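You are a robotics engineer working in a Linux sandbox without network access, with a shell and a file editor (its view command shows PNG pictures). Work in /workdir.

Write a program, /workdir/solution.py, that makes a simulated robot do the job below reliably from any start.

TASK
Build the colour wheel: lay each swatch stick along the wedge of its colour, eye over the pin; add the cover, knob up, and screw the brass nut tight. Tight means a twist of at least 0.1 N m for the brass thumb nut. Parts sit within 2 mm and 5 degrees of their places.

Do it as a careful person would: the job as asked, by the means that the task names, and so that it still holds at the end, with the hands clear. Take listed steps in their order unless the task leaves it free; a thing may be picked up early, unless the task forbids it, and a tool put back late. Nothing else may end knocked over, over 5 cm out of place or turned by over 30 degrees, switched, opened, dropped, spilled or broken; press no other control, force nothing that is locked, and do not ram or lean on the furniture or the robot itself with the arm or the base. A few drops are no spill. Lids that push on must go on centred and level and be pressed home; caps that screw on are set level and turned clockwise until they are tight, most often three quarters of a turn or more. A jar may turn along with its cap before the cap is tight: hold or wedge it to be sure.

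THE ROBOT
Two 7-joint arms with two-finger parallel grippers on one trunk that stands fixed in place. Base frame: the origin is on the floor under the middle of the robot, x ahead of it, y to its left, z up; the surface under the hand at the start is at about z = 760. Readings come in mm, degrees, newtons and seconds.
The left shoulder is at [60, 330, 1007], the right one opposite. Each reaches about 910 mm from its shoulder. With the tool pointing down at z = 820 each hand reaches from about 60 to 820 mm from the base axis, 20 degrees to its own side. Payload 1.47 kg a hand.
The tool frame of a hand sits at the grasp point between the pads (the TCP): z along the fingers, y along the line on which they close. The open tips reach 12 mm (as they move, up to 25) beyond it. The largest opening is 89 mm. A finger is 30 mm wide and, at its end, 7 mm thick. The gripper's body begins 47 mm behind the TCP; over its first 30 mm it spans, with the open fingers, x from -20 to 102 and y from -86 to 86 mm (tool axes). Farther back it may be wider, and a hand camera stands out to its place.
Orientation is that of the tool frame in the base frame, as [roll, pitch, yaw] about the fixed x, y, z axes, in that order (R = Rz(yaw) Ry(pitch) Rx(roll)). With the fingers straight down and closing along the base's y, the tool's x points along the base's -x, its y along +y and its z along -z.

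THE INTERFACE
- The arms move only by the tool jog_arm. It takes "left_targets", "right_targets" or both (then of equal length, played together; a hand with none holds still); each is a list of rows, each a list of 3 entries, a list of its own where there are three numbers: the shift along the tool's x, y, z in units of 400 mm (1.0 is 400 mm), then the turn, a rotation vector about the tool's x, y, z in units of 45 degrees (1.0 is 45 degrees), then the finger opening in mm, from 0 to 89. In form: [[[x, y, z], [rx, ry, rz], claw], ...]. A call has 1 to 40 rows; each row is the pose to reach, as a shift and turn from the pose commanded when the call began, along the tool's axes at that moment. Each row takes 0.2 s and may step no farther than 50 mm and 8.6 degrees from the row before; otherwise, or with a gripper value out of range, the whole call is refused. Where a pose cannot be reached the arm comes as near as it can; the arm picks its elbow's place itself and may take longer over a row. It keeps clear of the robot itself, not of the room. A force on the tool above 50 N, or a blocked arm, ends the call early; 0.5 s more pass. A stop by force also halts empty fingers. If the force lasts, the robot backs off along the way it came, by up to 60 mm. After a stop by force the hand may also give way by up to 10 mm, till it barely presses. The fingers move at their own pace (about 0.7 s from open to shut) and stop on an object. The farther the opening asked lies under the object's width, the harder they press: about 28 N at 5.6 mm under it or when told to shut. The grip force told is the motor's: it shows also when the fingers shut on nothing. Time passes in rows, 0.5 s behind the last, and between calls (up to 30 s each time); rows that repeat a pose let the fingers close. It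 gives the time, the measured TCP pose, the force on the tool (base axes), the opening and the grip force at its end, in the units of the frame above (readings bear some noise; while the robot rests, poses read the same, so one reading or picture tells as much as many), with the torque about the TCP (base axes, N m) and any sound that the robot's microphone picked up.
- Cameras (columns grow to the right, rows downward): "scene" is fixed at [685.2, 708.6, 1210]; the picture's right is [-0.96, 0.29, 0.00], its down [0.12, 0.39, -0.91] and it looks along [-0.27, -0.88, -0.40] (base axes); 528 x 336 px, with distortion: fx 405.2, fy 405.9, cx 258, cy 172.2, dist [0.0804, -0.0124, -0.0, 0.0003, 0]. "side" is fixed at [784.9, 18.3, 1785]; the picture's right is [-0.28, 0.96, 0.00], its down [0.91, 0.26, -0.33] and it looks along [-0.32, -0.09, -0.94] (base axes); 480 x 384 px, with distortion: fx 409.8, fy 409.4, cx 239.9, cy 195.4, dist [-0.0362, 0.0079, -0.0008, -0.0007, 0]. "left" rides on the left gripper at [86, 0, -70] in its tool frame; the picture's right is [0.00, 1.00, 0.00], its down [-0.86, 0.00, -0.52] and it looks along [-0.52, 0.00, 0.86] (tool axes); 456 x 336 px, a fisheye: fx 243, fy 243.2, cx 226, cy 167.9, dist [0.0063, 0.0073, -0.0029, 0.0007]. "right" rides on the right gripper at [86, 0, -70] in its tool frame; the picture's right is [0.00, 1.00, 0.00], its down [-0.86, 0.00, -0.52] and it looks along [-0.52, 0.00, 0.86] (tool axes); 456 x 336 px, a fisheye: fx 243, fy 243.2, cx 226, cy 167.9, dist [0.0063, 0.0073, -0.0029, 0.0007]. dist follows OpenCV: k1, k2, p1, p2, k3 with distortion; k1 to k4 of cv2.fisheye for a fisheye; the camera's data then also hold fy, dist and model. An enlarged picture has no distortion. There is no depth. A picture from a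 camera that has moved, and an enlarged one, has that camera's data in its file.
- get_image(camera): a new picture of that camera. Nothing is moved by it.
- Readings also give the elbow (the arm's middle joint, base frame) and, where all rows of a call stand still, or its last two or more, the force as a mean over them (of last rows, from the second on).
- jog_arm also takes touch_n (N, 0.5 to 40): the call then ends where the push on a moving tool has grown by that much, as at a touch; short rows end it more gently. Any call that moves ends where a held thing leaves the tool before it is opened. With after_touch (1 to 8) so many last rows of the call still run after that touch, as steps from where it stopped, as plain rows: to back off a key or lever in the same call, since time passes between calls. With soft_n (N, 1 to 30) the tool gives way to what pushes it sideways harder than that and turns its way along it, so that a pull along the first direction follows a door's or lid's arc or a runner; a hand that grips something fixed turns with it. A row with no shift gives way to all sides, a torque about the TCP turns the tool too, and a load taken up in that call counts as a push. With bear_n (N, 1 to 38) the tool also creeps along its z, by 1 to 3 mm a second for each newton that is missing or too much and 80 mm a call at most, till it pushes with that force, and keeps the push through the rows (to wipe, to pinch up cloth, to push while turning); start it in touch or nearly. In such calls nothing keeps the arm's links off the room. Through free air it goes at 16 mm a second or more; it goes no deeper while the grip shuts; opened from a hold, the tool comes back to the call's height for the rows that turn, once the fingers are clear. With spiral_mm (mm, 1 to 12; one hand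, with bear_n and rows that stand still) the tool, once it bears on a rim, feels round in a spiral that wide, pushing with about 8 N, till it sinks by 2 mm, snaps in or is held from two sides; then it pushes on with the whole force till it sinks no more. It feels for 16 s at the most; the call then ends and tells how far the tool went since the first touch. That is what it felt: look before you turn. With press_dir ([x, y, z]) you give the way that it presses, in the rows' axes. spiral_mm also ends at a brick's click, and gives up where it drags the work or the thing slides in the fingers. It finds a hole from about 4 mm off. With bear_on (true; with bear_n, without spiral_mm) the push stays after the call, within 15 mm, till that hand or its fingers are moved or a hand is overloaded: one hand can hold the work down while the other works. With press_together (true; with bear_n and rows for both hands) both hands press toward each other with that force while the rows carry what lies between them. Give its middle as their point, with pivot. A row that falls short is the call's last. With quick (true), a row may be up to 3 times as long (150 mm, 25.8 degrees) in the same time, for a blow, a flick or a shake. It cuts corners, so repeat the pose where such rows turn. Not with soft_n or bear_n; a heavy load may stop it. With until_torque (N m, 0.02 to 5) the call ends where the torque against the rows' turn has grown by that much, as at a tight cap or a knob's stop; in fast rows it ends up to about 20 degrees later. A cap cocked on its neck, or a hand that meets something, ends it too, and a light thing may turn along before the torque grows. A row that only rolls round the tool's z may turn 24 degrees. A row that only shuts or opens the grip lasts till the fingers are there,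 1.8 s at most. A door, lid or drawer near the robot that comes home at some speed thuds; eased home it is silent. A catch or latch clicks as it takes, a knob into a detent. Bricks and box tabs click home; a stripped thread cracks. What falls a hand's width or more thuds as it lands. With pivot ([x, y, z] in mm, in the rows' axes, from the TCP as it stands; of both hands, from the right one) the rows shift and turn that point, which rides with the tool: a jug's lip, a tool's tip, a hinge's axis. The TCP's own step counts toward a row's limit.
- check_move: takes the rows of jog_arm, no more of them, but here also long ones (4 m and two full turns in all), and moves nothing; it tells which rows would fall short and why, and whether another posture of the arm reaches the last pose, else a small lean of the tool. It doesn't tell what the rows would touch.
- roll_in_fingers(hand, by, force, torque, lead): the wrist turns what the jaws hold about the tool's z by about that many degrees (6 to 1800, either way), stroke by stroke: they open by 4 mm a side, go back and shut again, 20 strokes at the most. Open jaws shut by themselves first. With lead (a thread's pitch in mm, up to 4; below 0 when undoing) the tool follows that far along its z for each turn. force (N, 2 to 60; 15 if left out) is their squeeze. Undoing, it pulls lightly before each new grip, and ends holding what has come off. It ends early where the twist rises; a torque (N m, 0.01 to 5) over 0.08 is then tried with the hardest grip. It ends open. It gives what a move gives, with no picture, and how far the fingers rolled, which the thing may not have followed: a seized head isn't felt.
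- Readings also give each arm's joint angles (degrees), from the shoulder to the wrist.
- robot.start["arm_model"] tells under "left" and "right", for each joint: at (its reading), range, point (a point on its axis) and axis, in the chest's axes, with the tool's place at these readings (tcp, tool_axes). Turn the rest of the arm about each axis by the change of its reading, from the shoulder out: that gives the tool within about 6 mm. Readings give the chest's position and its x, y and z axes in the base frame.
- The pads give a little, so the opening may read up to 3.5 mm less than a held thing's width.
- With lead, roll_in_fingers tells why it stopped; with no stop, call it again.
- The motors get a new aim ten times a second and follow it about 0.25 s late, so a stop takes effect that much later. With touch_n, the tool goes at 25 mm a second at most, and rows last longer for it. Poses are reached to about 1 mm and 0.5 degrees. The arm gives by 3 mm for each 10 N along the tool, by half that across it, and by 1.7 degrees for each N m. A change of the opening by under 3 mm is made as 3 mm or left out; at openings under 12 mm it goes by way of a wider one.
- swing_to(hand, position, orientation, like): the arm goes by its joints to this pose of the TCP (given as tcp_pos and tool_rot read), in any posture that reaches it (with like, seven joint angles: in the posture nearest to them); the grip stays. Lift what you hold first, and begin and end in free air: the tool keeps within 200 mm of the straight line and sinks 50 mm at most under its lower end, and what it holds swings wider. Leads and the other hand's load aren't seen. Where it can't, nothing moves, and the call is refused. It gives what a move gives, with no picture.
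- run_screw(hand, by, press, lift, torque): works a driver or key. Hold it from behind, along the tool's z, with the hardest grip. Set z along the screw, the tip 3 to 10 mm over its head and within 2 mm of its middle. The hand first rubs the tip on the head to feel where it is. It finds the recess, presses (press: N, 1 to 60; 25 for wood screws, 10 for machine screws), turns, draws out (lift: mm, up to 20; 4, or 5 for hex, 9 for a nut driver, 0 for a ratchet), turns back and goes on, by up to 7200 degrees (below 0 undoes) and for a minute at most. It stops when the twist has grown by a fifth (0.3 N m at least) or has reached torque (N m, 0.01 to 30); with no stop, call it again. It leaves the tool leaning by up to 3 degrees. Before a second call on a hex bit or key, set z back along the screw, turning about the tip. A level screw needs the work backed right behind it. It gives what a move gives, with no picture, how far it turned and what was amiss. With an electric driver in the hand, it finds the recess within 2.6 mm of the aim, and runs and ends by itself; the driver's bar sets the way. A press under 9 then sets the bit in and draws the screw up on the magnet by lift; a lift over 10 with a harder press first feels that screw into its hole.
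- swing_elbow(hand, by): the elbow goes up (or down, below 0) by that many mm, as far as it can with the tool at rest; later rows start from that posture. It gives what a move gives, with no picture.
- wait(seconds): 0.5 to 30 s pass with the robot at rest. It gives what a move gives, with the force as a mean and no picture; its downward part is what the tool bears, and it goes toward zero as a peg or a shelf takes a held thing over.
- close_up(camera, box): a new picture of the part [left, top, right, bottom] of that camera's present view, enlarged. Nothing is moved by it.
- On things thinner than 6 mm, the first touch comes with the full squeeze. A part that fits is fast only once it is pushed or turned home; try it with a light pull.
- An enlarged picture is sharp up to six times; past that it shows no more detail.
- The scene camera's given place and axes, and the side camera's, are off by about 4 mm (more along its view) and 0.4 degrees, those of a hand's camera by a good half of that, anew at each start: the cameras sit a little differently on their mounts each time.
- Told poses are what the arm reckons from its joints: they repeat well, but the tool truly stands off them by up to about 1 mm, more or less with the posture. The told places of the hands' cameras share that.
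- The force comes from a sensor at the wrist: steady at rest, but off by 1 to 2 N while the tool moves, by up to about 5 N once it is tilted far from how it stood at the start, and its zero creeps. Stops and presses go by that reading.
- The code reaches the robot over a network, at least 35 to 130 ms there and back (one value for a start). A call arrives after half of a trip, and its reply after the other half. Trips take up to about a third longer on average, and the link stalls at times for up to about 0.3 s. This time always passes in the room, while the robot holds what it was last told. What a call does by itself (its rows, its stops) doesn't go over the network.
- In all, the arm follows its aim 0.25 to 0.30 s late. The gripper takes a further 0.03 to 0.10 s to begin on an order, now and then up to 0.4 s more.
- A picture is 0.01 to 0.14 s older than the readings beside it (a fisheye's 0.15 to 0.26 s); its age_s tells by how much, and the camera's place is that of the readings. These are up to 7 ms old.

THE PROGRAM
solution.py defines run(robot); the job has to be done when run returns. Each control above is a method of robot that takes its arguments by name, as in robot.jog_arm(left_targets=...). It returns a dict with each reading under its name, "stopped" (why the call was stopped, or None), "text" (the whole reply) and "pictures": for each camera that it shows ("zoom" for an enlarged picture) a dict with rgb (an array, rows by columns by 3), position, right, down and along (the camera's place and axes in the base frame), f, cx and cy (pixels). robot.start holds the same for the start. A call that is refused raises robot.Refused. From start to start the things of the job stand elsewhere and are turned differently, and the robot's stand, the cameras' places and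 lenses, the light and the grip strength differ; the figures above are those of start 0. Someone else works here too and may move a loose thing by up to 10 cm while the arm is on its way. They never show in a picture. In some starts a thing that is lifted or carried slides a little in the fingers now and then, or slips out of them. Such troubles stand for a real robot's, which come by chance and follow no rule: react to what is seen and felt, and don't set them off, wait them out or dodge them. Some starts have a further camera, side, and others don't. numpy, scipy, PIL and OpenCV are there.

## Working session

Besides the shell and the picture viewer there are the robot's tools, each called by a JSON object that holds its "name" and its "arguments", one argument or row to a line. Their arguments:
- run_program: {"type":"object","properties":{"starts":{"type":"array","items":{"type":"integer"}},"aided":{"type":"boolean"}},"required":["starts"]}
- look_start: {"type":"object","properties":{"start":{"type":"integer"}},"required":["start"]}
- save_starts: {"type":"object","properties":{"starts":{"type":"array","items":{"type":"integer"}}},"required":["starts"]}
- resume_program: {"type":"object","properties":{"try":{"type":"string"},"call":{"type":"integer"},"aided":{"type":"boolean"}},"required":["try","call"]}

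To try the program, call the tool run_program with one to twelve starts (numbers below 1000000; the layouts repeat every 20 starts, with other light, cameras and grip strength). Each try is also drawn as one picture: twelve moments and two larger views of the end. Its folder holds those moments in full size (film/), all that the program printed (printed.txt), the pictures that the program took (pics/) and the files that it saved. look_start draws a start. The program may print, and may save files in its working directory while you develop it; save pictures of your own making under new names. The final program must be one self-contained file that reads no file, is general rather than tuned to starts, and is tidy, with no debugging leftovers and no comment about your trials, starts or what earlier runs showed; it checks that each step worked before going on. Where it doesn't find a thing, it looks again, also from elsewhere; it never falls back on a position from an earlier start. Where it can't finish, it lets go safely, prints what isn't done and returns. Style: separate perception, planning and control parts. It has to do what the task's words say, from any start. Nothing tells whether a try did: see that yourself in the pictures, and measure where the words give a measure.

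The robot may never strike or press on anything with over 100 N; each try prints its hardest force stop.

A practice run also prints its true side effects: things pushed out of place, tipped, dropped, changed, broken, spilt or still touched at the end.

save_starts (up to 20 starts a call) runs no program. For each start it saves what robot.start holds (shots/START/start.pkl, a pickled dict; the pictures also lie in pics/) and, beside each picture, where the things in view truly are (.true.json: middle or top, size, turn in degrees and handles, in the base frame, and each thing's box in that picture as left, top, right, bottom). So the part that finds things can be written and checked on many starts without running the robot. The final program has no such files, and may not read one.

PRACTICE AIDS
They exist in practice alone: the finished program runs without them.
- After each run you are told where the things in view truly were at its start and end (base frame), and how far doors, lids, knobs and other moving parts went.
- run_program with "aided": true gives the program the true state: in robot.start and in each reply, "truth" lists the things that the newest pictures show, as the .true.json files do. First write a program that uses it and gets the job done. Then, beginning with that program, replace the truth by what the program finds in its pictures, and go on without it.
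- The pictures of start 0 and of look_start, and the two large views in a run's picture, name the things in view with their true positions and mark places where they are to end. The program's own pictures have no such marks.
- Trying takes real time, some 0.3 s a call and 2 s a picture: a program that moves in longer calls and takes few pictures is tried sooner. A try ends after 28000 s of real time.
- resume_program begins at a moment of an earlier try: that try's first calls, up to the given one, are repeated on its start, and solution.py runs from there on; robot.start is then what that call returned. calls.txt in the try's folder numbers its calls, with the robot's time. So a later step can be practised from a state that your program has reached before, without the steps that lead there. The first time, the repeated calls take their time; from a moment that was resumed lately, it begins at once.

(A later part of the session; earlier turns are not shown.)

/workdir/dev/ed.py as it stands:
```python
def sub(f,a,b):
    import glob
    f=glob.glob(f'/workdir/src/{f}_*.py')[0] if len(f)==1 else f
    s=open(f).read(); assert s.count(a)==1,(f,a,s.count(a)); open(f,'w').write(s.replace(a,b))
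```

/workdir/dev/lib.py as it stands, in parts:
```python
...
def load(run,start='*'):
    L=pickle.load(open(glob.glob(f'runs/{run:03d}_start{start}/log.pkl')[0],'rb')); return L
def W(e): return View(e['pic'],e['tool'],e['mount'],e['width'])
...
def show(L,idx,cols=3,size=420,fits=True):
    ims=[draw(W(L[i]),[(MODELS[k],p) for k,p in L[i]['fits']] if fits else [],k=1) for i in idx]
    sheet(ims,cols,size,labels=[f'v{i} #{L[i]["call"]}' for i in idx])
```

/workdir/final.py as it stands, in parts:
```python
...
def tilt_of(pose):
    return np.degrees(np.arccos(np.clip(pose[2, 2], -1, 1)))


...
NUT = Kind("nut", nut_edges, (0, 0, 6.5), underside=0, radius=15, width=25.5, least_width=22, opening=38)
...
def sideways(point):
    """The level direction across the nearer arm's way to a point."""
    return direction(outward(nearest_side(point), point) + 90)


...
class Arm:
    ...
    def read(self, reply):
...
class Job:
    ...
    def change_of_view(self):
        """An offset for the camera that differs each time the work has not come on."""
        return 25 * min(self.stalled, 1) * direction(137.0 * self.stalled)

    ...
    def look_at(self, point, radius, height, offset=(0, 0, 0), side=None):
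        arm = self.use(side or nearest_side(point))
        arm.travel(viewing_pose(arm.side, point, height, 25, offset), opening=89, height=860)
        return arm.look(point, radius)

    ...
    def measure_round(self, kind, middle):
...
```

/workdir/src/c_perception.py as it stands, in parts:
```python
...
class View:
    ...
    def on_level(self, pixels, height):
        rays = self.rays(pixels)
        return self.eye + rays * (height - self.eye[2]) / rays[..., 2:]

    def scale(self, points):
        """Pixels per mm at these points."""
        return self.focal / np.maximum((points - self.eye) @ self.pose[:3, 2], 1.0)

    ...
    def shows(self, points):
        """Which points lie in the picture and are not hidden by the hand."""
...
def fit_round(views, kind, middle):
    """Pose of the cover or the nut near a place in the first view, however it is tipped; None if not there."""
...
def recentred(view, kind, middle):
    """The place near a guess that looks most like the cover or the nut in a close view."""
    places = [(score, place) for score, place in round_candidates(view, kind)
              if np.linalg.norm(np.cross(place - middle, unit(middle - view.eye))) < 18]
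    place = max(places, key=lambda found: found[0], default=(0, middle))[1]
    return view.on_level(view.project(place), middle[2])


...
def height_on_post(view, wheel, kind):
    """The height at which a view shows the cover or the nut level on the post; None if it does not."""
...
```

```bash
cd /workdir && cat src/e_control.py && sed -n 1,330p src/f_job.py
```

```text
# ======================================================================================
# Control
# ======================================================================================

class Setback(Exception):
    """A step went wrong; a fresh look at the table may show how to go on."""


class Arm:
    """One arm with its gripper and its camera."""
    EASY_JOINTS = [0, 20, 0, 100, 0, 60, 0]

    def __init__(self, robot, side):
        self.robot, self.side = robot, side
        self.lens = robot.start["pictures"][side]
        self.mount, self.calibrated = CAMERA_MOUNT, False
        self.opening, self.fell_short = 89.0, False
        self.read(robot.start)

    def read(self, reply):
        def reading(name):
            return np.array(reply[f"{self.side}_{name}"], float)

        rotation = Rotation.from_euler("xyz", reading("tool_rot"), degrees=True).as_matrix()
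        self.pose = make_pose(reading("tcp_pos"), rotation)
        self.width, self.joints = float(reading("width")), reading("joint angles")
        self.force, self.torque = reading("wrist_force"), reading("ft_torque")
        return reply

    @property
    def fingertips(self):
        return apply(self.pose, (0, 0, fingertip_reach(self.width)))

    @property
    def wrist_turn(self):
        """How far the last joint has turned the tool about its z axis; the arms are mirror images."""
        return self.joints[6] if self.side == "right" else -self.joints[6]

    # ---- Moving ----------------------------------------------------------------------

    def rows(self, poses):
        steps = (untwist(inverse(self.pose) @ pose) for pose in poses)
        return {f"{self.side}_targets": [[(step[:3] / 400).tolist(), (step[3:] / 45).tolist(), self.opening]
                                         for step in steps]}

    def move(self, *targets, opening=None, pace=40.0, swing=7.5, rest=2, **options):
        """Goes through the targets in straight lines; gives why the move was cut short, or None."""
        if opening is not None:
            self.opening = float(opening)
        path = path_through([self.pose, *targets], pace, swing)
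        path += path[-1:] * rest
        while path:
            reply = self.read(self.robot.jog_arm(**self.rows(path[:40]), **options))
            if reply["stopped"]:
                return reply["stopped"]
            if np.any(np.greater(gap(self.pose, path[:40][-1]), (6, 4))):
                self.fell_short = True
                return "the pose is out of reach"
            path = path[40:] and path_through([self.pose, path[40]], pace, swing) + path[41:]
        return None

    def go(self, *targets, **options):
        """A move through free air, which nothing should stop."""
        stopped = self.move(*targets, **options)
        if stopped:
            raise Setback(f"the {self.side} arm was stopped: {stopped}")

    def travel(self, target, height=850.0, **options):
        self.go(*route(self.side, self.pose, target, height), **options)

    def lower(self, *targets, force):
        """Goes slowly toward the last target till it touches; gives how far above it the hand stopped."""
        self.move(*targets, pace=4.0, rest=1, touch_n=force)
        return self.pose[2, 3] - targets[-1][2, 3]

    def rub(self, step, force):
        """Goes by a level step, bearing down on what the fingertips touch, unless they run into something."""
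        end = shift(*step) @ self.pose
        self.move(self.pose, self.pose, self.pose, end, pace=2.0, bear_n=force, touch_n=3 * force,
                  press_dir=(-self.pose[2, :3]).tolist())

    def rise(self, height):
        """Lifts the fingertips to a height; a wrist at the end of its range turns back on the way."""
        if self.move(raised_to(self.pose, height)) and abs(self.wrist_turn) > 170:
            self.move(raised_to(self.pose @ turn("z", -30 * np.sign(self.wrist_turn)), height))

    def set_fingers(self, opening):
        self.move(self.pose, opening=opening, rest=3)

    def roll(self, angle, **options):
        """Turns what lies between the fingers, stroke by stroke."""
        self.read(self.robot.roll_in_fingers(hand=self.side, by=float(angle), force=15, **options))
        self.opening = self.width

    def centre_wrist(self):
        self.move(*(self.pose @ turn("z", -share * self.wrist_turn) for share in (0.5, 1)), swing=15)

    def is_wound_up(self):
        """Whether the joints have drifted toward the ends of their ranges."""
        return self.fell_short or np.abs(self.joints[[0, 2, 4]]).max() > 125 or self.joints[1] < -15

    def unwind(self, target):
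        """Goes to the target, high in free air, with the joints in the middle of their ranges."""
        orientation = Rotation.from_matrix(target[:3, :3]).as_euler("xyz", degrees=True)
        joints = [outward(self.side, target[:3, 3]), *self.EASY_JOINTS[1:]]
        self.read(self.robot.swing_to(hand=self.side, position=target[:3, 3].tolist(),
                                      orientation=orientation.tolist(), like=joints))
        self.fell_short = False

    def park(self):
        """Goes out of the other arm's way, and unwinds the joints if they need it."""
        home = parking_pose(self.side)
        if gap(self.pose, home)[0] > 10 and not self.is_wound_up():
            self.move(*route(self.side, self.pose, home, 900))
        if gap(self.pose, home)[0] > 10 or self.is_wound_up():
            self.rise(910)
            if self.fingertips[2] < 880:
                raise Setback(f"the {self.side} arm cannot rise")
            self.unwind(home)

    # ---- Looking ---------------------------------------------------------------------

    def picture(self, box):
        return self.robot.close_up(camera=self.side, box=[int(edge) for edge in box])["pictures"]["zoom"]

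    def look_wide(self):
        return View(self.picture((96, 0, 356, 205)), self.pose, self.mount, self.width)

    def look(self, point, radius):
        """An enlarged view of what lies within a radius round a point."""
        local = apply(inverse(self.pose @ self.mount), point)
        off_axis = np.arctan2(np.hypot(*local[:2]), local[2])
        middle = (self.lens["cx"], self.lens["cy"]) + self.lens["f"] * off_axis * unit(local[:2])
        half = np.clip(self.lens["f"] * np.arctan(radius / np.linalg.norm(local)), 30, 140)
        middle = np.clip(middle, half, np.array(self.lens["rgb"].shape[1::-1]) - half)
        return View(self.picture((*(middle - half), *(middle + half))), self.pose, self.mount, self.width)

    def calibrate(self):
        """Measures the camera's mount against the fingers, with the table behind them."""
        self.set_fingers(50)
        mount, support = calibrate_mount(self.picture((146, 165, 306, 275)), self.width)
        if support > 0.6:
            self.mount, self.calibrated = mount, True


# ======================================================================================
# The job
# ======================================================================================

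@dataclass(eq=False)
class LooseStick:
    """A stick that is not yet in its place, with the colours that its head has shown."""
    pose: np.ndarray
    shades: list = field(default_factory=list)

    @property
    def middle(self):
        return apply(self.pose, STICK.middle)

    def note_colour(self, view, pose):
        shade = head_colour(view, pose)
        if shade is not None:
            self.shades.append(shade)


class Scene:
    """What is known about the table and how far the work has come."""

    def __init__(self):
        self.wide_views, self.close_views = [], []
        self.wheel, self.first_heading, self.slid = None, None, np.zeros(3)
        self.sticks, self.rail_places = [], []
        self.laid, self.cover_on, self.nut_on, self.tight = set(), False, False, False
        self.handled = set()

    def missing(self):
        return [colour for colour in COLOURS if colour not in self.laid]

    def seats(self):
        """The poses of the sticks that are laid."""
        return [seat_of(self.wheel, colour) for colour in self.laid]

    def undone(self):
        steps = [(f"the {colour} stick is not laid", colour in self.laid) for colour in COLOURS]
        steps += [("the cover is not on", self.cover_on), ("the nut is not tight", self.tight)]
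        return [text for text, done in steps if not done]

    def see_wheel(self, view):
        """Updates the wheel's pose from a close view."""
        fit = fit_wheel(view, self.wheel) or find_wheel(view)
        if not fit or gap(fit.pose, self.wheel)[0] > 25:
            raise Setback("the wheel is not where it was")
        self.wheel = fit.pose
        return fit.pose

    def list_sticks(self):
        """Lists the loose sticks that the views show, those seen best first."""
        sightings = [(fit, view) for view in self.wide_views + self.close_views
                     for fit in find_sticks(view, self.seats())]
        self.sticks = []
        for fit, view in sorted(sightings, key=lambda sighting: -sighting[0].support):
            stick = next((stick for stick in self.sticks if same_stick(fit.pose, stick.pose)), LooseStick(fit.pose))
            stick.note_colour(view, fit.pose)
            if stick.shades and stick not in self.sticks:
                self.sticks.append(stick)

    def named_sticks(self):
        """The loose sticks by colour, and how sure each name is."""
        if not self.sticks:
            return {}, {}
        named = name_sticks([stick.shades for stick in self.sticks], self.missing())
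        return ({colour: self.sticks[index] for colour, (index, _) in named.items()},
                {colour: margin for colour, (_, margin) in named.items()})

    def is_stray(self, stick):
        """Whether a stick lies elsewhere than where one was laid out."""
        places = self.rail_places or [stick.pose]
        return not lies_on_rails(stick.pose) or all(max(gap(stick.pose, place)) > 5 for place in places)

    def is_on_wheel(self, points):
        return np.hypot(*apply(inverse(self.wheel), points).reshape(-1, 3)[:, :2].T).min() < HEADS_RADIUS

    def obstacles(self, but):
        """Points on the tops of the things that are known, but for one."""
        clouds = [apply(self.wheel, WHEEL_TOP)]
        clouds += [apply(seat, STICK_TOP) for seat in self.seats()]
        clouds += [apply(stick.pose, STICK_TOP) for stick in self.sticks if stick is not but]
        clouds += [apply(place, RAILS_TOP) for place in self.rail_places]
        if self.cover_on and but is not COVER:
            clouds.append(apply(self.wheel @ shift(z=STICK_THICKNESS), COVER_TOP))
        return np.vstack(clouds)

    def boards(self):
        """Points on the boards that carry the rails."""
        return np.vstack([np.empty((0, 3)), *(apply(place, BOARD_TOP) for place in self.rail_places)])

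    def room(self, vacated=()):
        return TableMap(self.wide_views).room(vacated)


class Job:
    """Looks, plans and acts, step by step; after a setback it takes stock and goes on from there."""
    SURVEYS = ({"left": [(660, 300), (660, 30)], "right": [(660, -200), (660, -480)]},
               {"left": [(560, 400), (560, 100), (730, 100), (730, 400)],
                "right": [(730, -450), (710, -150), (560, -150), (560, -450)]})
    PATIENCE = 6
    SURE_NAME = 45.0
    POOR_PICK = 190.0

    def __init__(self, robot):
        self.robot, self.scene = robot, Scene()
        self.arms = {side: Arm(robot, side) for side in SIDES}
        self.arm = self.arms["right"]
        self.way_back, self.last_seen, self.tried = None, None, []
        self.left_facing = np.zeros(3)
        self.stalled, self.drags = 0, []

    def run(self):
        fewest = len(self.scene.undone())
        while self.scene.undone() and self.stalled < self.PATIENCE:
            self.attempt(self.prepare, self.take_stock, self.clear_wheel, self.lay_sticks,
                         self.add_cover, self.add_nut, self.screw_nut, self.slide_wheel_back)
            self.attempt(self.let_go)
            left = len(self.scene.undone())
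            self.stalled, fewest = (0, left) if left < fewest else (self.stalled + 1, fewest)
        self.attempt(self.arm.park)

    def attempt(self, *steps):
        try:
            for step in steps:
                step()
        except (Setback, self.robot.Refused) as setback:
            print(f"Setback: {setback}.")

    # ---- Hands -----------------------------------------------------------------------

    def prepare(self):
        """Brings the arms into an easy posture and measures their cameras' mounts."""
        if self.scene.wheel is None:
            for arm in self.arms.values():
                arm.unwind(parking_pose(arm.side))
        for side, x in itertools.product(SIDES, (820, 760, 680)):
            if not self.arms[side].calibrated:
                self.use(side).travel(viewing_pose(side, (x, SHOULDERS[side][1], TABLE_Z), 300, lean=35))
                self.arm.calibrate()

    def use(self, side):
        """Takes up one arm, which is empty, and puts the other out of its way."""
        if self.arm.side != side or self.arm.is_wound_up():
            self.arm.park()
        self.arm = self.arms[side]
        return self.arm

    def let_go(self):
        """Puts what the hand holds back where it was taken, opens the fingers and lifts the hand."""
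        arm, way_back, self.way_back = self.arm, self.way_back, None
        if way_back is not None:
            arm.set_fingers(arm.opening)
            above = shift(z=15) @ way_back
            if arm.width > 4 and not arm.move(*route(arm.side, arm.pose, above, CARRY_Z), pace=25):
                arm.lower(way_back, force=6)
            self.last_seen = np.r_[arm.fingertips[:2], BOARD_Z]
        if arm.opening < arm.width + 4:
            arm.set_fingers(min(arm.width + 12, 89))
        arm.rise(870)

    # ---- Looking ---------------------------------------------------------------------

    def take_stock(self):
        """Finds the wheel, sees what is in place on it and lists the loose sticks."""
        scene = self.scene
        scene.wide_views, scene.close_views = [], []
        self.survey(self.SURVEYS[0])
        wheels = [fit for fit in map(find_wheel, scene.wide_views) if fit]
        if not wheels:
            self.survey(self.SURVEYS[1])
            wheels = [fit for fit in map(find_wheel, scene.wide_views) if fit]
        if not wheels:
            raise Setback("the wheel is not in sight")
        scene.wheel = max(wheels, key=lambda fit: fit.support * fit.count).pose
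        if scene.first_heading is None:
            scene.first_heading = heading(scene.wheel[:3, 0])
        if scene.handled:
            scene.close_views += self.inspect_wheel()
        if self.last_seen is not None:
            scene.close_views.append(self.look_at(self.last_seen, 110, 240, self.change_of_view()))
        if scene.missing() and not self.count_sticks():
            self.search_further()
            if not self.count_sticks():
                self.tip_over_stick()

    def change_of_view(self):
        """An offset for the camera that differs each time the work has not come on."""
        return 25 * min(self.stalled, 1) * direction(137.0 * self.stalled)

    def survey(self, places):
        for side in sorted(SIDES, key=lambda side: side != self.arm.side):
            for place in places[side]:
                self.use(side).travel(survey_pose(*(place + self.change_of_view()[:2])), opening=89)
                self.scene.wide_views.append(self.arm.look_wide())

    def search_further(self):
        """Looks over the table from more places, and closely all round where a thing was lost."""
        self.survey(self.SURVEYS[1])
        if self.last_seen is not None:
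            for step in 80 * direction(np.arange(0, 360, 72) + 30.0 * self.stalled):
                self.scene.close_views.append(self.look_at(self.last_seen + step, 110, 240))

    def look_at(self, point, radius, height, offset=(0, 0, 0), side=None):
        arm = self.use(side or nearest_side(point))
        arm.travel(viewing_pose(arm.side, point, height, 25, offset), opening=89, height=860)
        return arm.look(point, radius)

    def inspect_wheel(self):
        """Looks at the wheel from two sides and notes what is in place on it; gives the views."""
        scene, views, laid = self.scene, [], set()
        centre = scene.wheel[:3, 3]
        heights = {COVER: None, NUT: None}
        for across in (-30, 30):
            view = self.look_at(centre, 100, 230, across * sideways(centre) + self.change_of_view())
            wheel = scene.see_wheel(view)
            for kind in scene.handled & set(heights):
                heights[kind] = heights[kind] or height_on_post(view, wheel, kind)
            laid |= {colour for colour in COLOURS if is_seated(view, wheel, colour, bool(heights[COVER]))}
            views.append(view)
        scene.nut_on = scene.cover_on and bool(heights[NUT])
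        if not scene.nut_on:
            scene.cover_on = bool(heights[COVER]) and heights[COVER] < STICK_THICKNESS + 2
            scene.laid = laid - misnamed(views, scene.wheel, laid)
        return views

    def count_sticks(self):
        """Lists the loose sticks and measures those that have strayed; gives whether all are there."""
        scene = self.scene
        scene.list_sticks()
        sighted, scene.sticks = scene.sticks, []
        for stick in sighted:
            if len(scene.sticks) < len(scene.missing()) and (not scene.is_stray(stick) or self.measure_stick(stick)):
                if not any(same_stick(stick.pose, other.pose) for other in scene.sticks):
                    scene.sticks.append(stick)
        if not scene.handled:
            scene.rail_places = [stick.pose for stick in scene.sticks if lies_on_rails(stick.pose)]
        return len(scene.sticks) == len(scene.missing())

    def look_at_stick(self, pose, side=None):
        return [self.look_at(apply(pose, STICK.middle), 62, 200, across * levelled(pose)[:3, 1], side)
                for across in (-55, 55)]

    def measure_stick(self, stick, side=None):
        """Measures a stick's pose and colour from both its sides; gives whether it is there."""
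        views = self.look_at_stick(stick.pose, side)
        fit = locate_stick(views, stick.pose, self.scene.seats())
        if fit:
            stick.pose = settled(fit.pose)
            for view in views:
                stick.note_colour(view, fit.pose)
        return bool(fit)

    def tip_over_stick(self):
        """Looks for a stick that has come to stand on its edge, and draws it over."""
        scene = self.scene
        known = [stick.pose for stick in scene.sticks] + scene.seats()
        sightings = [fit for view in scene.close_views for fit in find_edgewise_sticks(view, known)]
        for sighting in distinct_sticks(sightings)[:3]:
            fit = fit_edgewise_stick(self.look_at_stick(sighting.pose), sighting.pose)
            if fit and self.drag_stick(LooseStick(fit.pose)):
                raise Setback("a stick stood on its edge")

    def find_round(self, kind):
        """Finds the cover or the nut, looking again as far as needed, and measures how it lies."""
        scene, known, visited = self.scene, [], []
        for look_again in (lambda: None, self.take_stock, self.search_further):
            look_again()
            views = [view for view in scene.wide_views + scene.close_views if view not in known]
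            places = sorted((place for view in views for place in round_candidates(view, kind)),
                            key=lambda place: -place[0] - self.expectation(kind, place[1]))
            known, most = known + views, len(visited) + 5
            for _, middle in places:
                if len(visited) < most and all(np.linalg.norm(middle - other) > 15 for other in visited):
                    visited.append(middle)
                    fit = self.measure_round(kind, middle)
                    if fit:
                        on_rim = kind is NUT and abs(fit.pose[2, 2]) < 0.5
                        return fit.pose @ NUT_FLIP if on_rim and fit.pose[:3, 2] @ self.left_facing < 0 else fit.pose
        raise Setback(f"the {kind.name} is not in sight")

    def expectation(self, kind, place):
        """What speaks for a place: that the part was let go near it, and that the wheel's pattern is not there."""
        let_go = kind in self.scene.handled and np.linalg.norm((place - self.last_seen)[:2]) < 45
        return 0.25 * let_go - 0.25 * self.scene.is_on_wheel(place)

    def measure_round(self, kind, middle):
        views = []
        for across in (-45, 45):
            offset = across * sideways(middle) + self.change_of_view()
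            views.append(self.look_at(middle, kind.radius + 22, 215, offset))
            fit = fit_round(views, kind, middle)
            if not fit:
                return None
        return fit

    # ---- Taking and setting down -----------------------------------------------------

    @contextlib.contextmanager
    def trying(self, pick):
        """Keeps a pick in mind if it ends in a setback, so that another is tried next time."""
        self.tried.append(pick.tool)
        yield
        self.tried.pop()

    def hover(self, pick):
        self.use(pick.side).travel(shift(z=45) @ pick.tool, opening=pick.opening, height=CARRY_Z + 10)

    def take(self, kind, pick):
        """From above a part, shuts the fingers on it and lifts it; gives its pose in the hand."""
        arm = self.arm
        self.scene.handled.add(kind)
        self.last_seen = apply(pick.part, kind.middle)
        if arm.lower(shift(z=30) @ pick.tool, pick.tool, force=4) > pick.margin:
            raise Setback(f"the fingers met something beside the {kind.name}")
        self.way_back = arm.pose
        arm.set_fingers(0)
        self.check_grip(kind)
        arm.go(raised_to(arm.pose, CARRY_Z), pace=15, rest=0)
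        self.check_grip(kind)
        return inverse(self.way_back) @ pick.part

    def check_grip(self, kind):
        if not kind.least_width < self.arm.width < kind.width + 3:
            raise Setback(f"the {kind.name} is not in the fingers")

    def carry(self, tool):
        self.arm.travel(raised_to(tool, CARRY_Z), height=CARRY_Z, pace=30)
```

```bash
cd /workdir && sed -n 331,700p src/f_job.py
```

```text
    def line_up(self, kind, held, seat_on, clearance):
        """Steers the held part over its seat; gives the tool pose that seats it and its pose in the hand."""
        arm = self.arm
        for _ in range(6):
            self.check_grip(kind)
            part = arm.pose @ held
            view = arm.look(apply(part, (14, 0, 0)), 44) if kind is STICK else arm.look(part[:3, 3], 62)
            wheel = self.scene.see_wheel(view)
            fit = fit_held(view, kind, held)
            if not fit:
                raise Setback(f"the {kind.name} cannot be made out in the fingers")
            held = inverse(arm.pose) @ fit.pose
            seated = seat_on(wheel, fit.pose) @ inverse(held)
            hover = shift(z=clearance) @ seated
            if not in_reach(arm.side, seated, roll=125, slack=0) or tilt_of(seated @ turn("x", 180)) > 63:
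                raise Setback(f"the {kind.name} has shifted too far in the fingers")
            distance, angle = gap(arm.pose @ held, hover @ held)
            if distance < 1.0 and angle < 1.5:
                return seated, held
            arm.go(shift(z=max(0.0, arm.pose[2, 3] - hover[2, 3])) @ hover, hover, pace=15)
        raise Setback(f"the {kind.name} does not settle over its place")

    def release(self, opening):
        self.arm.set_fingers(opening)
        self.way_back, self.last_seen = None, self.arm.fingertips
        self.arm.go(shift(z=48) @ self.arm.pose, pace=15)

    def put_aside(self, kind, picks, takers):
        """Sets a part on the bare table, where it is out of the way and easy to take."""
        room_at = self.scene.room()
        plans = ((pick, aside_pose(kind, pick, takers, self.scene.wheel, room_at)) for pick in picks[:10])
        pick, tool = next(((pick, tool) for pick, tool in plans if tool is not None), (None, None))
        if pick is None:
            raise Setback(f"no hand can take the {kind.name} from where it lies")
        with self.trying(pick):
            self.hover(pick)
            self.left_facing = (tool @ self.take(kind, pick))[:3, 2]
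            self.carry(tool)
        self.arm.lower(shift(z=-2) @ tool, force=4)
        self.release(pick.opening)

    # ---- The wheel -------------------------------------------------------------------

    def move_wheel(self, target):
        """Takes the wheel by its post, or by the nut on it, and sets it down as asked."""
        scene = self.scene
        width = NUT.width if scene.nut_on else 6.0
        pick = wheel_pick(levelled(scene.wheel), target, NUT_SEAT + 1.5 if scene.cover_on else 11.5, width)
        if not pick:
            raise Setback("the wheel is out of reach")
        self.hover(pick)
        arm = self.arm
        wheel = levelled(scene.see_wheel(arm.look(scene.wheel[:3, 3], 75)))
        if arm.lower(shift(z=30) @ wheel @ pick.grasp, wheel @ pick.grasp, force=5) > pick.margin:
            raise Setback("the fingers met something beside the post")
        arm.set_fingers(0)
        if abs(arm.width - width) > 3:
            raise Setback("the post is not in the fingers")
        motion = flat_pose((*target[:2, 3], wheel[2, 3]), heading(target[:3, 0])) @ inverse(wheel)
        start, end, lift = arm.pose, motion @ arm.pose, shift(z=0 if scene.nut_on else 5)
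        arm.go(lift @ start, lift @ start, lift @ end, lift @ end, end, pace=4, swing=6)
        arm.set_fingers(pick.opening)
        arm.go(shift(z=55) @ arm.pose)
        scene.wheel = motion @ wheel
        scene.slid += scene.wheel[:3, 3] - wheel[:3, 3]
        scene.see_wheel(arm.look(scene.wheel[:3, 3], 75))

    def turn_wheel(self, angle):
        self.move_wheel(levelled(self.scene.wheel) @ turn("z", np.clip(angle, -170, 170)))

    def bring_wheel(self, suits):
        """Slides the wheel to the nearest free place that suits; gives whether there was one."""
        self.take_stock()
        scene = self.scene
        vacated = [(scene.wheel[:3, 3], WHEEL_RADIUS + 11)]
        vacated += [(apply(seat, (along, 0, 0)), 17) for seat in scene.seats() for along in (52, 66)]
        target = free_wheel_place(levelled(scene.wheel), scene.room(vacated), suits)
        if target is not None:
            self.move_wheel(target)
        return target is not None

    def bring_post_in_reach(self):
        if not (screwing_sides(self.scene.wheel, 4) or self.bring_wheel(lambda wheel: screwing_sides(wheel, 16))):
            raise Setback("there is no place for the wheel within reach")

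    def slide_wheel_back(self):
        """Undoes the slides of the wheel; till the nut is tight, only if the post stays within reach."""
        scene = self.scene
        home = shift(*-scene.slid) @ scene.wheel
        if np.linalg.norm(scene.slid) > 35 and (scene.tight or screwing_sides(home)):
            self.bring_wheel(lambda wheel: gap(wheel, home)[0] < 25 and (scene.tight or screwing_sides(wheel)))

    def clear_wheel(self):
        """Takes off a nut or cover that lies on the wheel while sticks are not in their places."""
        scene = self.scene
        for kind, top in ((NUT, disc(NUT_RADIUS, 0)), (COVER, COVER_TOP)):
            if scene.missing() and kind in scene.handled:
                part = self.find_round(kind)
                if scene.is_on_wheel(apply(part, top)):
                    self.put_aside(kind, self.round_picks(kind, part), screwing_sides(scene.wheel) or SIDES)
                    self.take_stock()

    # ---- The sticks ------------------------------------------------------------------

    def lay_sticks(self):
        """Lays all sticks, leaves the wheel turned as it stood and checks the lot."""
        scene = self.scene
        if scene.cover_on and not scene.missing():
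            return
        for _ in range(3 * len(scene.missing()) + 4):
            if scene.missing():
                self.work_on_sticks()
        if scene.missing():
            raise Setback("the sticks do not get laid")
        self.slide_wheel_back()
        self.bring_post_in_reach()
        for _ in range(3):
            angle = wrap(scene.first_heading - heading(scene.wheel[:3, 0]))
            if abs(angle) > 10:
                self.turn_wheel(angle)
        self.inspect_wheel()
        if scene.missing():
            raise Setback("a stick has come out of its place")

    def work_on_sticks(self):
        """Takes the next step with the sticks: lays one, moves one aside or moves the wheel."""
        scene = self.scene
        sticks, _ = scene.named_sticks()
        if not sticks:
            raise Setback("a stick is not in sight")
        for colour, stick in sticks.items():
            if is_at_seat(stick.pose, seat_of(scene.wheel, colour)):
                scene.sticks.remove(stick)
                return scene.laid.add(colour)
        in_the_way = {colour: stick for colour, stick in sticks.items()
                      if scene.is_stray(stick) and scene.is_on_wheel(apply(stick.pose, STICK_TOP))}
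        picks = {colour: stick_picks(stick.pose, scene.obstacles(but=stick), scene.boards(), self.tried)
                 for colour, stick in (in_the_way or sticks).items()}
        limit = self.POOR_PICK + 30 * len(self.drags)
        fitting = {colour: [pick for pick in ways if pick.cost < min(ways[0].cost + 50, limit) and suits_seat(pick.grasp)]
                   for colour, ways in picks.items()}
        choice = next_stick(scene.wheel, fitting, self.arm.side) if len(in_the_way) < 2 else None
        if choice:
            with self.trying(choice[1]):
                self.lay_stick(*choice)
        elif in_the_way or not self.present_wedges(fitting, sticks):
            ways = top_first(sum(picks.values(), []))
            if (ways and ways[0].cost < limit) or not self.make_room([sticks[colour] for colour in picks]):
                self.put_aside(STICK, ways, [nearest_side(scene.wheel[:3, 3])])
            self.take_stock()

    def make_room(self, sticks):
        """Gets the fingers room beside one of these sticks that has strayed; gives whether it could."""
        remedies = [self.drag_stick, self.slide_wheel_from][::1 if len(self.drags) < 2 else -1]
        return any(remedy(stick) for remedy in remedies for stick in sticks if self.scene.is_stray(stick))

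    def drag_stick(self, stick):
        """Slides a stick into the open under the shut fingertips; gives whether there was a way to."""
        scene = self.scene
        obstacles = np.vstack([scene.obstacles(but=stick), scene.boards()])
        room_at = scene.room([(point, 10) for point in apply(stick.pose, patch(range(0, 70, 6), [0], 0))])
        failed = [step for place, step in self.drags if np.linalg.norm(place - stick.middle) < 12]
        drag = stick_drag(stick.pose, obstacles, room_at, failed, self.tried)
        if drag is None:
            return False
        self.last_seen = stick.middle + drag.step / 2
        self.drags.append((stick.middle, drag.step))
        with self.trying(drag):
            self.hover(drag)
            if self.arm.lower(shift(z=20) @ drag.tool, shift(z=-4) @ drag.tool, force=3) > 8:
                raise Setback("the fingers met something above the stick")
        self.arm.rub(drag.step, force=4)
        self.arm.rise(CARRY_Z + 10)
        return True

    def slide_wheel_from(self, stick):
        """Slides the wheel away from a stick that lies beside it; gives whether it did."""
        if apply(stick.pose, STICK_TOP)[:, 2].min() > RAIL_Z or is_clear_of(self.scene.wheel, stick.pose):
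            return False
        return self.bring_wheel(lambda wheel: is_clear_of(wheel, stick.pose) and screwing_sides(wheel))

    def present_wedges(self, picks, sticks):
        """Slides or turns the wheel so that more sticks can be laid; gives whether it could."""
        scene = self.scene
        waiting = {colour: ways for colour, ways in picks.items() if not scene.is_stray(sticks[colour])}
        if not wheel_suits(scene.wheel, waiting) and self.bring_wheel(lambda wheel: wheel_suits(wheel, waiting, 12)):
            return True
        angle = best_wheel_turn(levelled(scene.wheel), picks)
        if angle is not None:
            self.turn_wheel(angle)
        return angle is not None

    def reach_for_stick(self, colour, pick):
        """Brings the hand over a stick and makes sure of it; gives the corrected pick, or None to plan anew."""
        scene = self.scene
        stick = scene.named_sticks()[0][colour]
        if not scene.is_stray(stick):
            self.hover(pick)
            view = self.arm.look(stick.middle, 56)
            fit = fit_stick([view], stick.pose)
            if fit and fit.support > 0.78 and lies_on_rails(fit.pose) and max(gap(fit.pose, pick.part)) < 8:
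                stick.note_colour(view, fit.pose)
                sticks, margins = scene.named_sticks()
                if sticks.get(colour) is stick and margins[colour] > self.SURE_NAME:
                    return replace(pick, part=fit.pose)
        if not self.measure_stick(stick, pick.side):
            raise Setback("a stick is not where it was")
        if scene.named_sticks()[0].get(colour) is not stick or max(gap(stick.pose, pick.part)) > 3:
            return None
        pick = replace(pick, part=stick.pose)
        self.hover(pick)
        return pick

    def lay_stick(self, colour, pick):
        scene = self.scene
        pick = self.reach_for_stick(colour, pick)
        if not pick:
            return
        arm, held = self.arm, self.take(STICK, pick)
        self.carry(seat_of(scene.wheel, colour) @ inverse(held))
        for along in (0, -0.8, -1.8, 1):
            seated, held = self.line_up(
                STICK, held, lambda wheel, part: seat_of(wheel, colour) @ shift(along), clearance=10.5)
            arm.lower(shift(z=10) @ seated, shift(z=-0.5) @ seated, force=4)
            view = arm.look(apply(arm.pose @ held, (14, 0, 0)), 44)
            if is_seated(view, scene.see_wheel(view), colour):
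                break
            arm.go(shift(z=16) @ seated, pace=10)
        else:
            raise Setback(f"the {colour} stick does not go over its pin")
        self.release(min(arm.width + 13, STICK.opening))
        view = arm.look(apply(seat_of(scene.wheel, colour), (22, 0, 0)), 58)
        if not is_seated(view, scene.see_wheel(view), colour):
            raise Setback(f"the {colour} stick did not stay in its place")
        scene.sticks.remove(scene.named_sticks()[0][colour])
        scene.laid.add(colour)
        self.drags = []

    # ---- The cover and the nut -------------------------------------------------------

    def round_picks(self, kind, part):
        room_at = self.scene.room([(apply(part, kind.middle), kind.radius + 4)])
        return round_picks(kind, part, self.scene.obstacles(but=kind), room_at, self.tried)

    def choose_round_pick(self, kind, part, height):
        """A way to take the cover or the nut to the post; where there is none, the part is moved first."""
        scene = self.scene
        for _ in range(4):
            if scene.missing() or (kind is NUT and not scene.cover_on):
                raise Setback(f"the wheel is not ready for the {kind.name}")
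            picks = self.round_picks(kind, part)
            for pick in picks:
                target = post_target(pick, levelled(scene.wheel) @ shift(z=height))
                if target is not None:
                    return pick, target
            self.put_aside(kind, picks, screwing_sides(scene.wheel, 4))
            self.take_stock()
            part = self.find_round(kind)
        raise Setback(f"no hand can bring the {kind.name} to the wheel")

    def fetch_round(self, kind, pick, target):
        """Takes the cover or the nut and carries it to a target pose; gives its pose in the hand."""
        self.hover(pick)
        view = self.arm.look(apply(pick.part, kind.middle), kind.radius + 12)
        fit = fit_part(kind.edges, [view], pick.part, (4, 4, 1, 1, 1, 0.01))
        if fit.support < 0.5:
            raise Setback(f"the {kind.name} is not where it was")
        held = self.take(kind, replace(pick, part=fit.pose))
        self.carry(target @ inverse(held))
        return held

    def set_on_post(self, kind, height, clearance, forces, short):
        """Lowers the cover or the nut onto the post; gives the height at which it is then seen, if level."""
        self.bring_post_in_reach()
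        part = self.find_round(kind)
        if kind is NUT and post_height(self.scene.wheel, part) is not None:
            return post_height(self.scene.wheel, part)
        pick, target = self.choose_round_pick(kind, part, height)
        with self.trying(pick):
            held = self.fetch_round(kind, pick, shift(z=POST_HEIGHT + 5 - height) @ target)
            for force in forces:
                seated, held = self.line_up(
                    kind, held, lambda wheel, part: upright_on(wheel @ shift(z=height), part), clearance)
                if self.arm.lower(shift(z=clearance - 1) @ seated, shift(z=-1) @ seated, force=force) < short:
                    self.release(kind.opening)
                    return self.see_on_post(kind)
                self.arm.go(shift(z=clearance + 1) @ seated, pace=10)
            raise Setback(f"the {kind.name} does not go on the post")

    def see_on_post(self, kind):
        view = self.arm.look(self.scene.wheel[:3, 3], 70)
        return height_on_post(view, self.scene.see_wheel(view), kind)

    def add_cover(self):
        if not self.scene.cover_on:
            height = self.set_on_post(COVER, STICK_THICKNESS, clearance=32, forces=(7, 7, 10), short=18)
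            if height is None or height > STICK_THICKNESS + 2:
                raise Setback("the cover does not lie on the sticks")
            self.scene.cover_on = True

    def add_nut(self):
        if not self.scene.nut_on:
            if self.set_on_post(NUT, NUT_START, clearance=8, forces=(4, 7, 10), short=4) is None:
                raise Setback("the nut does not sit on the post")
            self.scene.nut_on = True

    def screw_nut(self):
        """Runs the nut down and tightens it, till the twist and its height both show that it is home."""
        self.bring_post_in_reach()
        scene, twists = self.scene, [0.0]
        for _ in range(8):
            arm = self.use((screwing_sides(scene.wheel, 0) or SIDES)[0])
            yaw = outward(arm.side, scene.wheel[:3, 3]) - heading(scene.wheel[:3, 0])
            arm.travel(levelled(scene.wheel) @ round_grasp(66, yaw, 0, NUT.width), opening=NUT.opening, height=835)
            height = self.see_on_post(NUT)
            if height is None:
                raise Setback("the nut is not on the post")
            firm = twists[-1] >= FIRM_TWIST or min(twists[-2:]) >= LEAST_TWIST
            if firm and height < NUT_SEAT + 1.3:
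                scene.tight = True
                return
            tool = levelled(scene.wheel) @ round_grasp(max(height, NUT_SEAT) + 3, yaw, 0, NUT.width)
            if arm.lower(shift(z=20) @ tool, tool, force=5) > 3:
                raise Setback("the fingers met something beside the nut")
            if firm:
                arm.roll(-400, lead=-NUT_PITCH)
                arm.set_fingers(NUT.opening)
                raise Setback("the nut has jammed short of its seat")
            if twists[-1] < 0.04:
                turns = (max(height, NUT_SEAT) - NUT_SEAT) / NUT_PITCH
                arm.roll(min(1080, 360 * turns + 250), lead=NUT_PITCH, torque=FIRM_TWIST)
            twists.append(self.twist_nut())
        raise Setback("the nut does not come tight")

    def twist_nut(self):
        """Turns the nut on in small steps, by one stroke at most; gives the twist that it bore."""
        arm, twists = self.arm, [0.0, 0.0]
        arm.set_fingers(NUT.opening)
        arm.centre_wrist()
        unloaded = arm.torque[2]
        arm.set_fingers(0)
        self.check_grip(NUT)
        while len(twists) < 18 and np.mean(twists[-3:]) < FIRM_TWIST + 0.01:
            arm.go(arm.pose @ turn("z", 3), rest=0)
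            twists.append(arm.torque[2] - unloaded)
        arm.set_fingers(NUT.opening)
        return np.convolve(twists, np.ones(3) / 3, "valid").max()


def run(robot):
    job = Job(robot)
    job.run()
    for text in job.scene.undone():
        print(f"Not done: {text}.")
```

```bash
cd /workdir && cat dev/t33.py; cat dev/lib.py; cat dev/ed.py; cat dev/trace.py; ls runs | tail -30
```

```text
exec(open('dev/lib.py').read())
import time
rng=np.random.default_rng(0)
def rep(tag,f,P): print(tag,f and ('%.2f'%f.support,(apply(f.pose,NUT.middle)-P).round(1),round(tilt_of(f.pose)),round(heading(f.pose[:3,2]))%180),end=' | ')
L=load(30,47); P=np.array([708,-161,773.])
for idx in ([16],[59],[101],[131],[143],[144],[143,144],[16,144],[131,101]):
    vs=[W(L[i]) for i in idx]; g=P+[*rng.uniform(-10,10,2),-1]; t=time.time()
    rep(idx,fit_round(vs,NUT,g),P); m=recentred(vs[0],NUT,g); rep((m-P).round(),fit_round(vs,NUT,m),P); print('%.1fs'%(time.time()-t))
# false candidates
n=0
for i,e in enumerate(L):
    v=W(e); c=v.on_level(v.centre,772)
    if v.scale(c)>2.6 and e['width']>80 and np.linalg.norm(c-e['truth']['brass thumb nut']['centre'])>45 and 16<i<143:
        c=v.on_level(np.array(v.image.shape[1::-1])/2,772); n+=1
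        f=fit_round([v],NUT,recentred(v,NUT,c))
        if f: print('FALSE',i,f.support,f.pose[:3,3],tilt_of(f.pose))
print(n)
import sys,glob,pickle
sys.path.insert(0,'dev')
exec(''.join(open(f).read() for f in sorted(glob.glob('src/[a-f]_*.py'))))
from sheet import *
np.set_printoptions(precision=2,suppress=True,linewidth=170)
def draw(view,items,k=2,crop=None):
    im=cv2.resize(np.clip(view.image,0,255).astype(np.uint8),None,fx=k,fy=k,interpolation=cv2.INTER_CUBIC)
    for model,pose,*c in items:
        e=model(apply(inverse(pose),view.eye)); w=apply(pose,e.points)
        for p,s in zip(view.project(w),view.shows(w)):
            q=((p+0.5)*k-0.5)*16
            if abs(q).max()<1e6: cv2.circle(im,(int(q[0]),int(q[1])),20,(c[0] if c else (0,255,0)) if s else (255,0,255),-1,cv2.LINE_AA,4)
    if crop is not None:
        c=(view.project(np.array(crop[0],float))*k).astype(int); h=int(crop[1]*view.scale(np.array(crop[0],float))*k)
        im=cv2.getRectSubPix(im,(2*h,2*h),(float(c[0]),float(c[1])))
    return im
def tr(T,name):
    t=T[name]; return t
def true_wheel(T):
    t=T['colour wheel base']; return flat_pose((t['centre'][0],t['centre'][1],780),t['yaw']+90)
def true_stick(T,c):
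    t=T[c+' swatch stick']; return flat_pose(t['centre'],t['yaw'])@shift(-33)
MM=pickle.load(open('tmp/mounts.pkl','rb'))
def V(s,e): return View(e['pic'],e['pose'],MM[s,e['side']],e['width'])
def load(run,start='*'):
    L=pickle.load(open(glob.glob(f'runs/{run:03d}_start{start}/log.pkl')[0],'rb')); return L
def W(e): return View(e['pic'],e['tool'],e['mount'],e['width'])
MODELS=dict(stick=stick_edges,cover=cover_edges,nut=nut_edges,wheel=wheel_edges)
def show(L,idx,cols=3,size=420,fits=True):
    ims=[draw(W(L[i]),[(MODELS[k],p) for k,p in L[i]['fits']] if fits else [],k=1) for i in idx]
    sheet(ims,cols,size,labels=[f'v{i} #{L[i]["call"]}' for i in idx])
def sub(f,a,b):
    import glob
    f=glob.glob(f'/workdir/src/{f}_*.py')[0] if len(f)==1 else f
    s=open(f).read(); assert s.count(a)==1,(f,a,s.count(a)); open(f,'w').write(s.replace(a,b))


# ---- development tracing (not part of the final program) ----
import pickle, time, traceback
_LOG = []
_T = {}
_J = {}
def _P(*a): print(*[np.round(x, 2) if isinstance(x, (np.ndarray, float, np.floating)) else x for x in a], file=_F, flush=True)
_F = open('trace.txt', 'w')
class _Robot:
    def __init__(s, r): s.r = r; s.start = r.start; s.Refused = r.Refused; s.n = 0
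    def __getattr__(s, name):
        def call(**k):
            s.n += 1
            rep = getattr(s.r, name)(**k)
            if rep.get('truth'): _T.update({t['name']: t for t in rep['truth']})
            if name not in ('close_up', 'get_image'):
                ex = [l for l in rep['text'].split('\n') if l and not l.startswith(('left_', 'right_', 'chest', 'clock', 'left joints', 'right joints'))]
                ex = [l for l in ex if 'changed by as much' not in l]
                if ex: _P('   #%d' % s.n, name, ' | '.join(ex)[:300])
                for side in SIDES: _J.setdefault(side, []).append(rep[side + '_joint angles'])
            return rep
        return call
def _wrap(owner, name, show):
    f = owner[name] if isinstance(owner, dict) else getattr(owner, name)
    def g(*a, **k):
        r = f(*a, **k)
        try: show(r, *a, **k)
        except Exception as e: _P('trace error', name, repr(e))
        return r
    if isinstance(owner, dict): owner[name] = g
    else: setattr(owner, name, g)
def _enter(name, show=lambda *a, **k: '', owner=None):
    owner = owner or Job
    f = getattr(owner, name)
    def g(self, *a, **k):
        _P('#%d' % self.robot.n, name, show(*a, **k))
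        return f(self, *a, **k)
    setattr(owner, name, g)
def _keep(v, arm, *a):
    v.index = len(_LOG)
    _LOG.append(dict(call=arm.robot.n, side=arm.side, pic=dict(rgb=v.image.astype(np.uint8), f=v.focal, cx=v.centre[0], cy=v.centre[1]), tool=v.tool, mount=arm.mount, width=v.opening, truth=dict(_T), fits=[]))
def _fit(tag):
    def show(r, v, *a, **k):
        vs = v if isinstance(v, list) else [v]; v = vs[0]
        kind = next((x.name for x in a if isinstance(x, Kind)), tag)
        if r:
            for u in vs: _LOG[u.index]['fits'].append((kind, r.pose))
        if r and tag == 'held':
            d = untwist(inverse(v.tool @ a[1]) @ r.pose); _P('     v%d held' % v.index, 'sup', r.support, r.count, 'd', d)
        elif r and (v.is_close(r.pose[:3, 3]) or tag == 'wheel'): _P('     v%d' % v.index + '+' * (len(vs) - 1), kind, 'sup', r.support, r.count, r.pose[:3, 3], 'yaw', heading(r.pose[:3, 0]), 'tilt', tilt_of(r.pose))
        elif not r and (tag != 'stick' or len(vs) > 1 or not k): _P('     v%d' % v.index, kind, 'NONE')
    return show
_wrap(Arm, 'look', _keep); _wrap(Arm, 'look_wide', _keep)
_G = globals()
_wrap(_G, 'fit_wheel', _fit('wheel')); _wrap(_G, 'fit_stick', _fit('stick')); _wrap(_G, 'fit_held', _fit('held')); _wrap(_G, 'fit_round', _fit('round'))
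_wrap(_G, 'is_seated', lambda r, v, w, c, *a: _P('     v%d seated' % v.index, c, r) if v.scale(w[:3, 3]) > 2.9 else None)
_wrap(_G, 'calibrate_mount', lambda r, *a: _P('   mount', r[0][:3, 3], r[1]))
_wrap(_G, 'height_on_post', lambda r, v, w, kind: _P('     v%d height' % v.index, kind.name, r))
_wrap(_G, 'misnamed', lambda r, *a: r and _P('   MISNAMED', r))
_wrap(Arm, 'lower', lambda r, arm, *a, **k: _P('     lower left', r, 'F', arm.force))
_wrap(Arm, 'rub', lambda r, arm, *a, **k: _P('   rubbed to', arm.fingertips, 'F', arm.force))
_wrap(Arm, 'set_fingers', lambda r, arm, o: _P('     grip', arm.width, 'F', arm.force) if o == 0 else None)
def _sticks(r, job):
    s, m = job.scene.named_sticks()
    _P('   sticks', len(job.scene.sticks), r, {c: (*np.round(s[c].pose[:3, 3]).astype(int).tolist(), int(m[c])) for c in s})
_wrap(Job, 'count_sticks', _sticks)
_wrap(Job, 'inspect_wheel', lambda r, job: _P('   inspected: missing', job.scene.missing(), job.scene.cover_on, job.scene.nut_on))
_enter('lay_stick', lambda c, p: f'{c} {p.side} cost {p.cost:.0f}')
_enter('move_wheel', lambda t: f'{t[:2, 3].round()} {heading(t[:3, 0]):.0f}')
_enter('take', lambda k, p: f'{k.name} {p.side} lean {lean_of(p.grasp):.0f}/{lean_of(p.tool):.0f} facing {p.grasp[0, 0]:.1f} open {p.opening:.0f} cost {p.cost:.0f} tip {apply(p.grasp, (0, 0, 25)).round(1)}')
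_enter('make_room'); _enter('tip_over_stick'); _enter('slide_wheel_from')
_wrap(_G, 'stick_drag', lambda r, st, *a: _P('   drag', r and (r.side, (inverse(st) @ r.tool @ shift(z=24.5))[:3, 3].round(), round(lean_of(r.tool)), r.step.round(), round(r.cost))))
_wrap(_G, 'fit_edgewise_stick', lambda r, vs, g: (r or len(vs) > 1) and _P('     v%d edgewise' % vs[0].index, len(vs), r and (round(r.support, 2), apply(r.pose, STICK.middle).round(), round(heading(r.pose[:3, 0])), round(tilt_of(r.pose)))))
_enter('put_aside', lambda k, p, t: f'{k.name} {len(p)} {t}')
_enter('unwind', lambda t: '', Arm)
for _n in ('take_stock', 'search_further', 'add_cover', 'add_nut', 'screw_nut', 'let_go', 'inspect_wheel', 'bring_wheel', 'measure_stick'): _enter(_n)
_wrap(Job, 'twist_nut', lambda r, job: _P('     twist', r, 'F', job.arm.force, _brief('brass thumb nut'), _brief('colour wheel base')))
def _brief(n):
    t = _T.get(n); return t and (t.get('centre'), t.get('yaw'), t.get('tilt'))
_wrap(Job, 'let_go', lambda r, job: _P('     hand', job.arm.side, job.arm.fingertips, job.arm.joints))
def _odd(r, job):
    if _T: _P('   truth odd', {n.split()[0 if 'swatch' in n else -1]: _brief(n) for n, t in _T.items() if ('swatch' in n or 'cover' in n or 'nut' in n or 'base' in n) and 'centre' in t and not ('swatch' in n and t['tilt'] < 2 and t['centre'][2] in (778, 782))})
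_wrap(Job, 'take_stock', _odd)
_init = Setback.__init__
def _setback(self, text): _P('   SETBACK', text, [f.name for f in traceback.extract_stack()[:-1] if f.name not in ('g', 'run', 'attempt', '<module>')][-4:]); _init(self, text)
Setback.__init__ = _setback
Job.PATIENCE = 3
_run = run
def _finish(t0):
    for side, j in _J.items(): _P('joints', side, np.min(j, 0), np.max(j, 0))
    _P('END real', time.time() - t0, 'cpu', time.process_time()); pickle.dump(_LOG, open('log.pkl', 'wb'))
def run(robot):
    t0 = time.time()
    try: _run(_Robot(robot))
    except Exception: traceback.print_exc(); traceback.print_exc(file=_F)
    finally: _finish(t0)
019_start13
019_start15
019_start4
019_start7
019_start8
020_start20
020_start22
020_start23
020_start26
020_start27
020_start29
020_start31
020_start32
021_start40
021_start42
021_start43
021_start47
021_start50
021_start52
021_start53
021_start55
022_start7
023_start43
024_start53
025_start53
026_start53
027_start55
028_start55
029_start53
030_start47
```

```bash
cd /workdir && cat > tmp/e.py <<'EOF'
exec(open('dev/ed.py').read())
sub('f','''    def measure_round(self, kind, middle):
        views = []
        for across in (-45, 45):
            offset = across * sideways(middle) + self.change_of_view()
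            views.append(self.look_at(middle, kind.radius + 22, 215, offset))
            fit = fit_round(views, kind, middle)
            if not fit:
                return None
        return fit
''','''    def measure_round(self, kind, middle):
        """Fits the cover or the nut to views of a place from two sides; None if it is not there."""
        wheel, views = self.scene.wheel, []
        for across in (-45, 45):
            offset = across * sideways(middle) + self.change_of_view()
            views.append(self.look_at(middle, kind.radius + 22, 215, offset))
            if len(views) == 1:
                middle = recentred(views[0], kind, middle)
            fit = fit_round(views, kind, middle)
            if not fit:
                return None
        by_post = np.linalg.norm((fit.pose - wheel)[:2, 3]) < 5 and tilt_of(fit.pose) < 15
        return None if kind is NUT and by_post and not height_on_post(views[1], wheel, NUT) else fit
''')
EOF
python tmp/e.py; cat > dev/t34.py <<'EOF'
exec(open('dev/lib.py').read())
L=load(30,47)
prev=None
for i,e in enumerate(L):
    v=W(e); c=v.on_level(np.array(v.image.shape[1::-1])/2,772)
    if v.scale(c)>2.6 and e['width']>80 and np.linalg.norm(c-e['truth']['brass thumb nut']['centre'])>45 and 16<i<143:
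        m=recentred(v,NUT,c)
        f=fit_round([v],NUT,m)
        if f:
            print('FALSE',i,round(f.support,2),f.pose[:3,3],round(tilt_of(f.pose)),end=' ')
            for j in range(len(L)):
                u=W(L[j])
                if j!=i and u.scale(m)>2.6 and u.shows(m+np.array([[0,0,0],[15,15,0],[-15,-15,0],[15,-15,0],[-15,15,0]])).all() and np.linalg.norm(u.eye-v.eye)>50 and L[j]['width']>80:
                    g=fit_round([v,u],NUT,m); print((j,g and round(g.support,2)),end=' ')
            print()
EOF
python dev/t34.py
```

```text
FALSE 20 0.57 [767.62 530.13 781.01] 90 (21, np.float64(0.5)) 
FALSE 30 0.6 [596.95 -49.25 800.01] 5 
FALSE 60 0.56 [794.92 128.55 764.88] 137 
FALSE 63 0.55 [767.76 530.03 781.01] 90 (21, np.float64(0.52)) 
FALSE 72 0.61 [596.76 -48.66 799.5 ] 10 
FALSE 103 0.5 [795.11 257.7  781.01] 90 
FALSE 117 0.76 [595.3  -50.78 803.78] 1 
```

```bash
cd /workdir && cat > tmp/s.py <<'EOF'
exec(open('dev/lib.py').read())
L=load(30,47)
print({k:(v.get('centre'),v.get('size')) for k,v in L[20]['truth'].items() if 'swatch' not in k})
show(L,[20,21,60,103,117,143],cols=3,size=400,fits=False)
EOF
python tmp/s.py
```

```text
{'colour wheel base': ([595.0, -48.0, 787.0], [135.0, 135.0, 53.0]), 'round hub cover': ([596.0, -48.0, 793.0], [64.0, 64.0, 19.0]), 'brass thumb nut': ([708.0, -161.0, 773.0], [26.0, 26.0, 13.0]), 'clean-up brush': ([793.0, -144.0, 764.0], [166.0, 8.0, 7.0]), 'right colour wheel parts board': ([599.0, -324.0, 768.0], [250.0, 170.0, 16.0]), 'buffer block': ([808.0, -435.0, 776.0], [92.0, 25.0, 25.0]), 'practice nail with the green peg': ([795.0, 263.0, 784.0], [25.0, 25.0, 40.0]), 'left colour wheel parts board': ([603.0, 213.0, 768.0], [250.0, 170.0, 16.0]), 'emery board': ([752.0, -480.0, 766.0], [174.0, 19.0, 4.0]),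 'practice nail with the gold peg': ([795.0, 87.0, 784.0], [25.0, 25.0, 40.0]), 'practice nail with the blue peg': ([795.0, 219.0, 784.0], [25.0, 25.0, 40.0]), 'electric nail file switch': ([775.0, 515.0, 785.0], None)}
```

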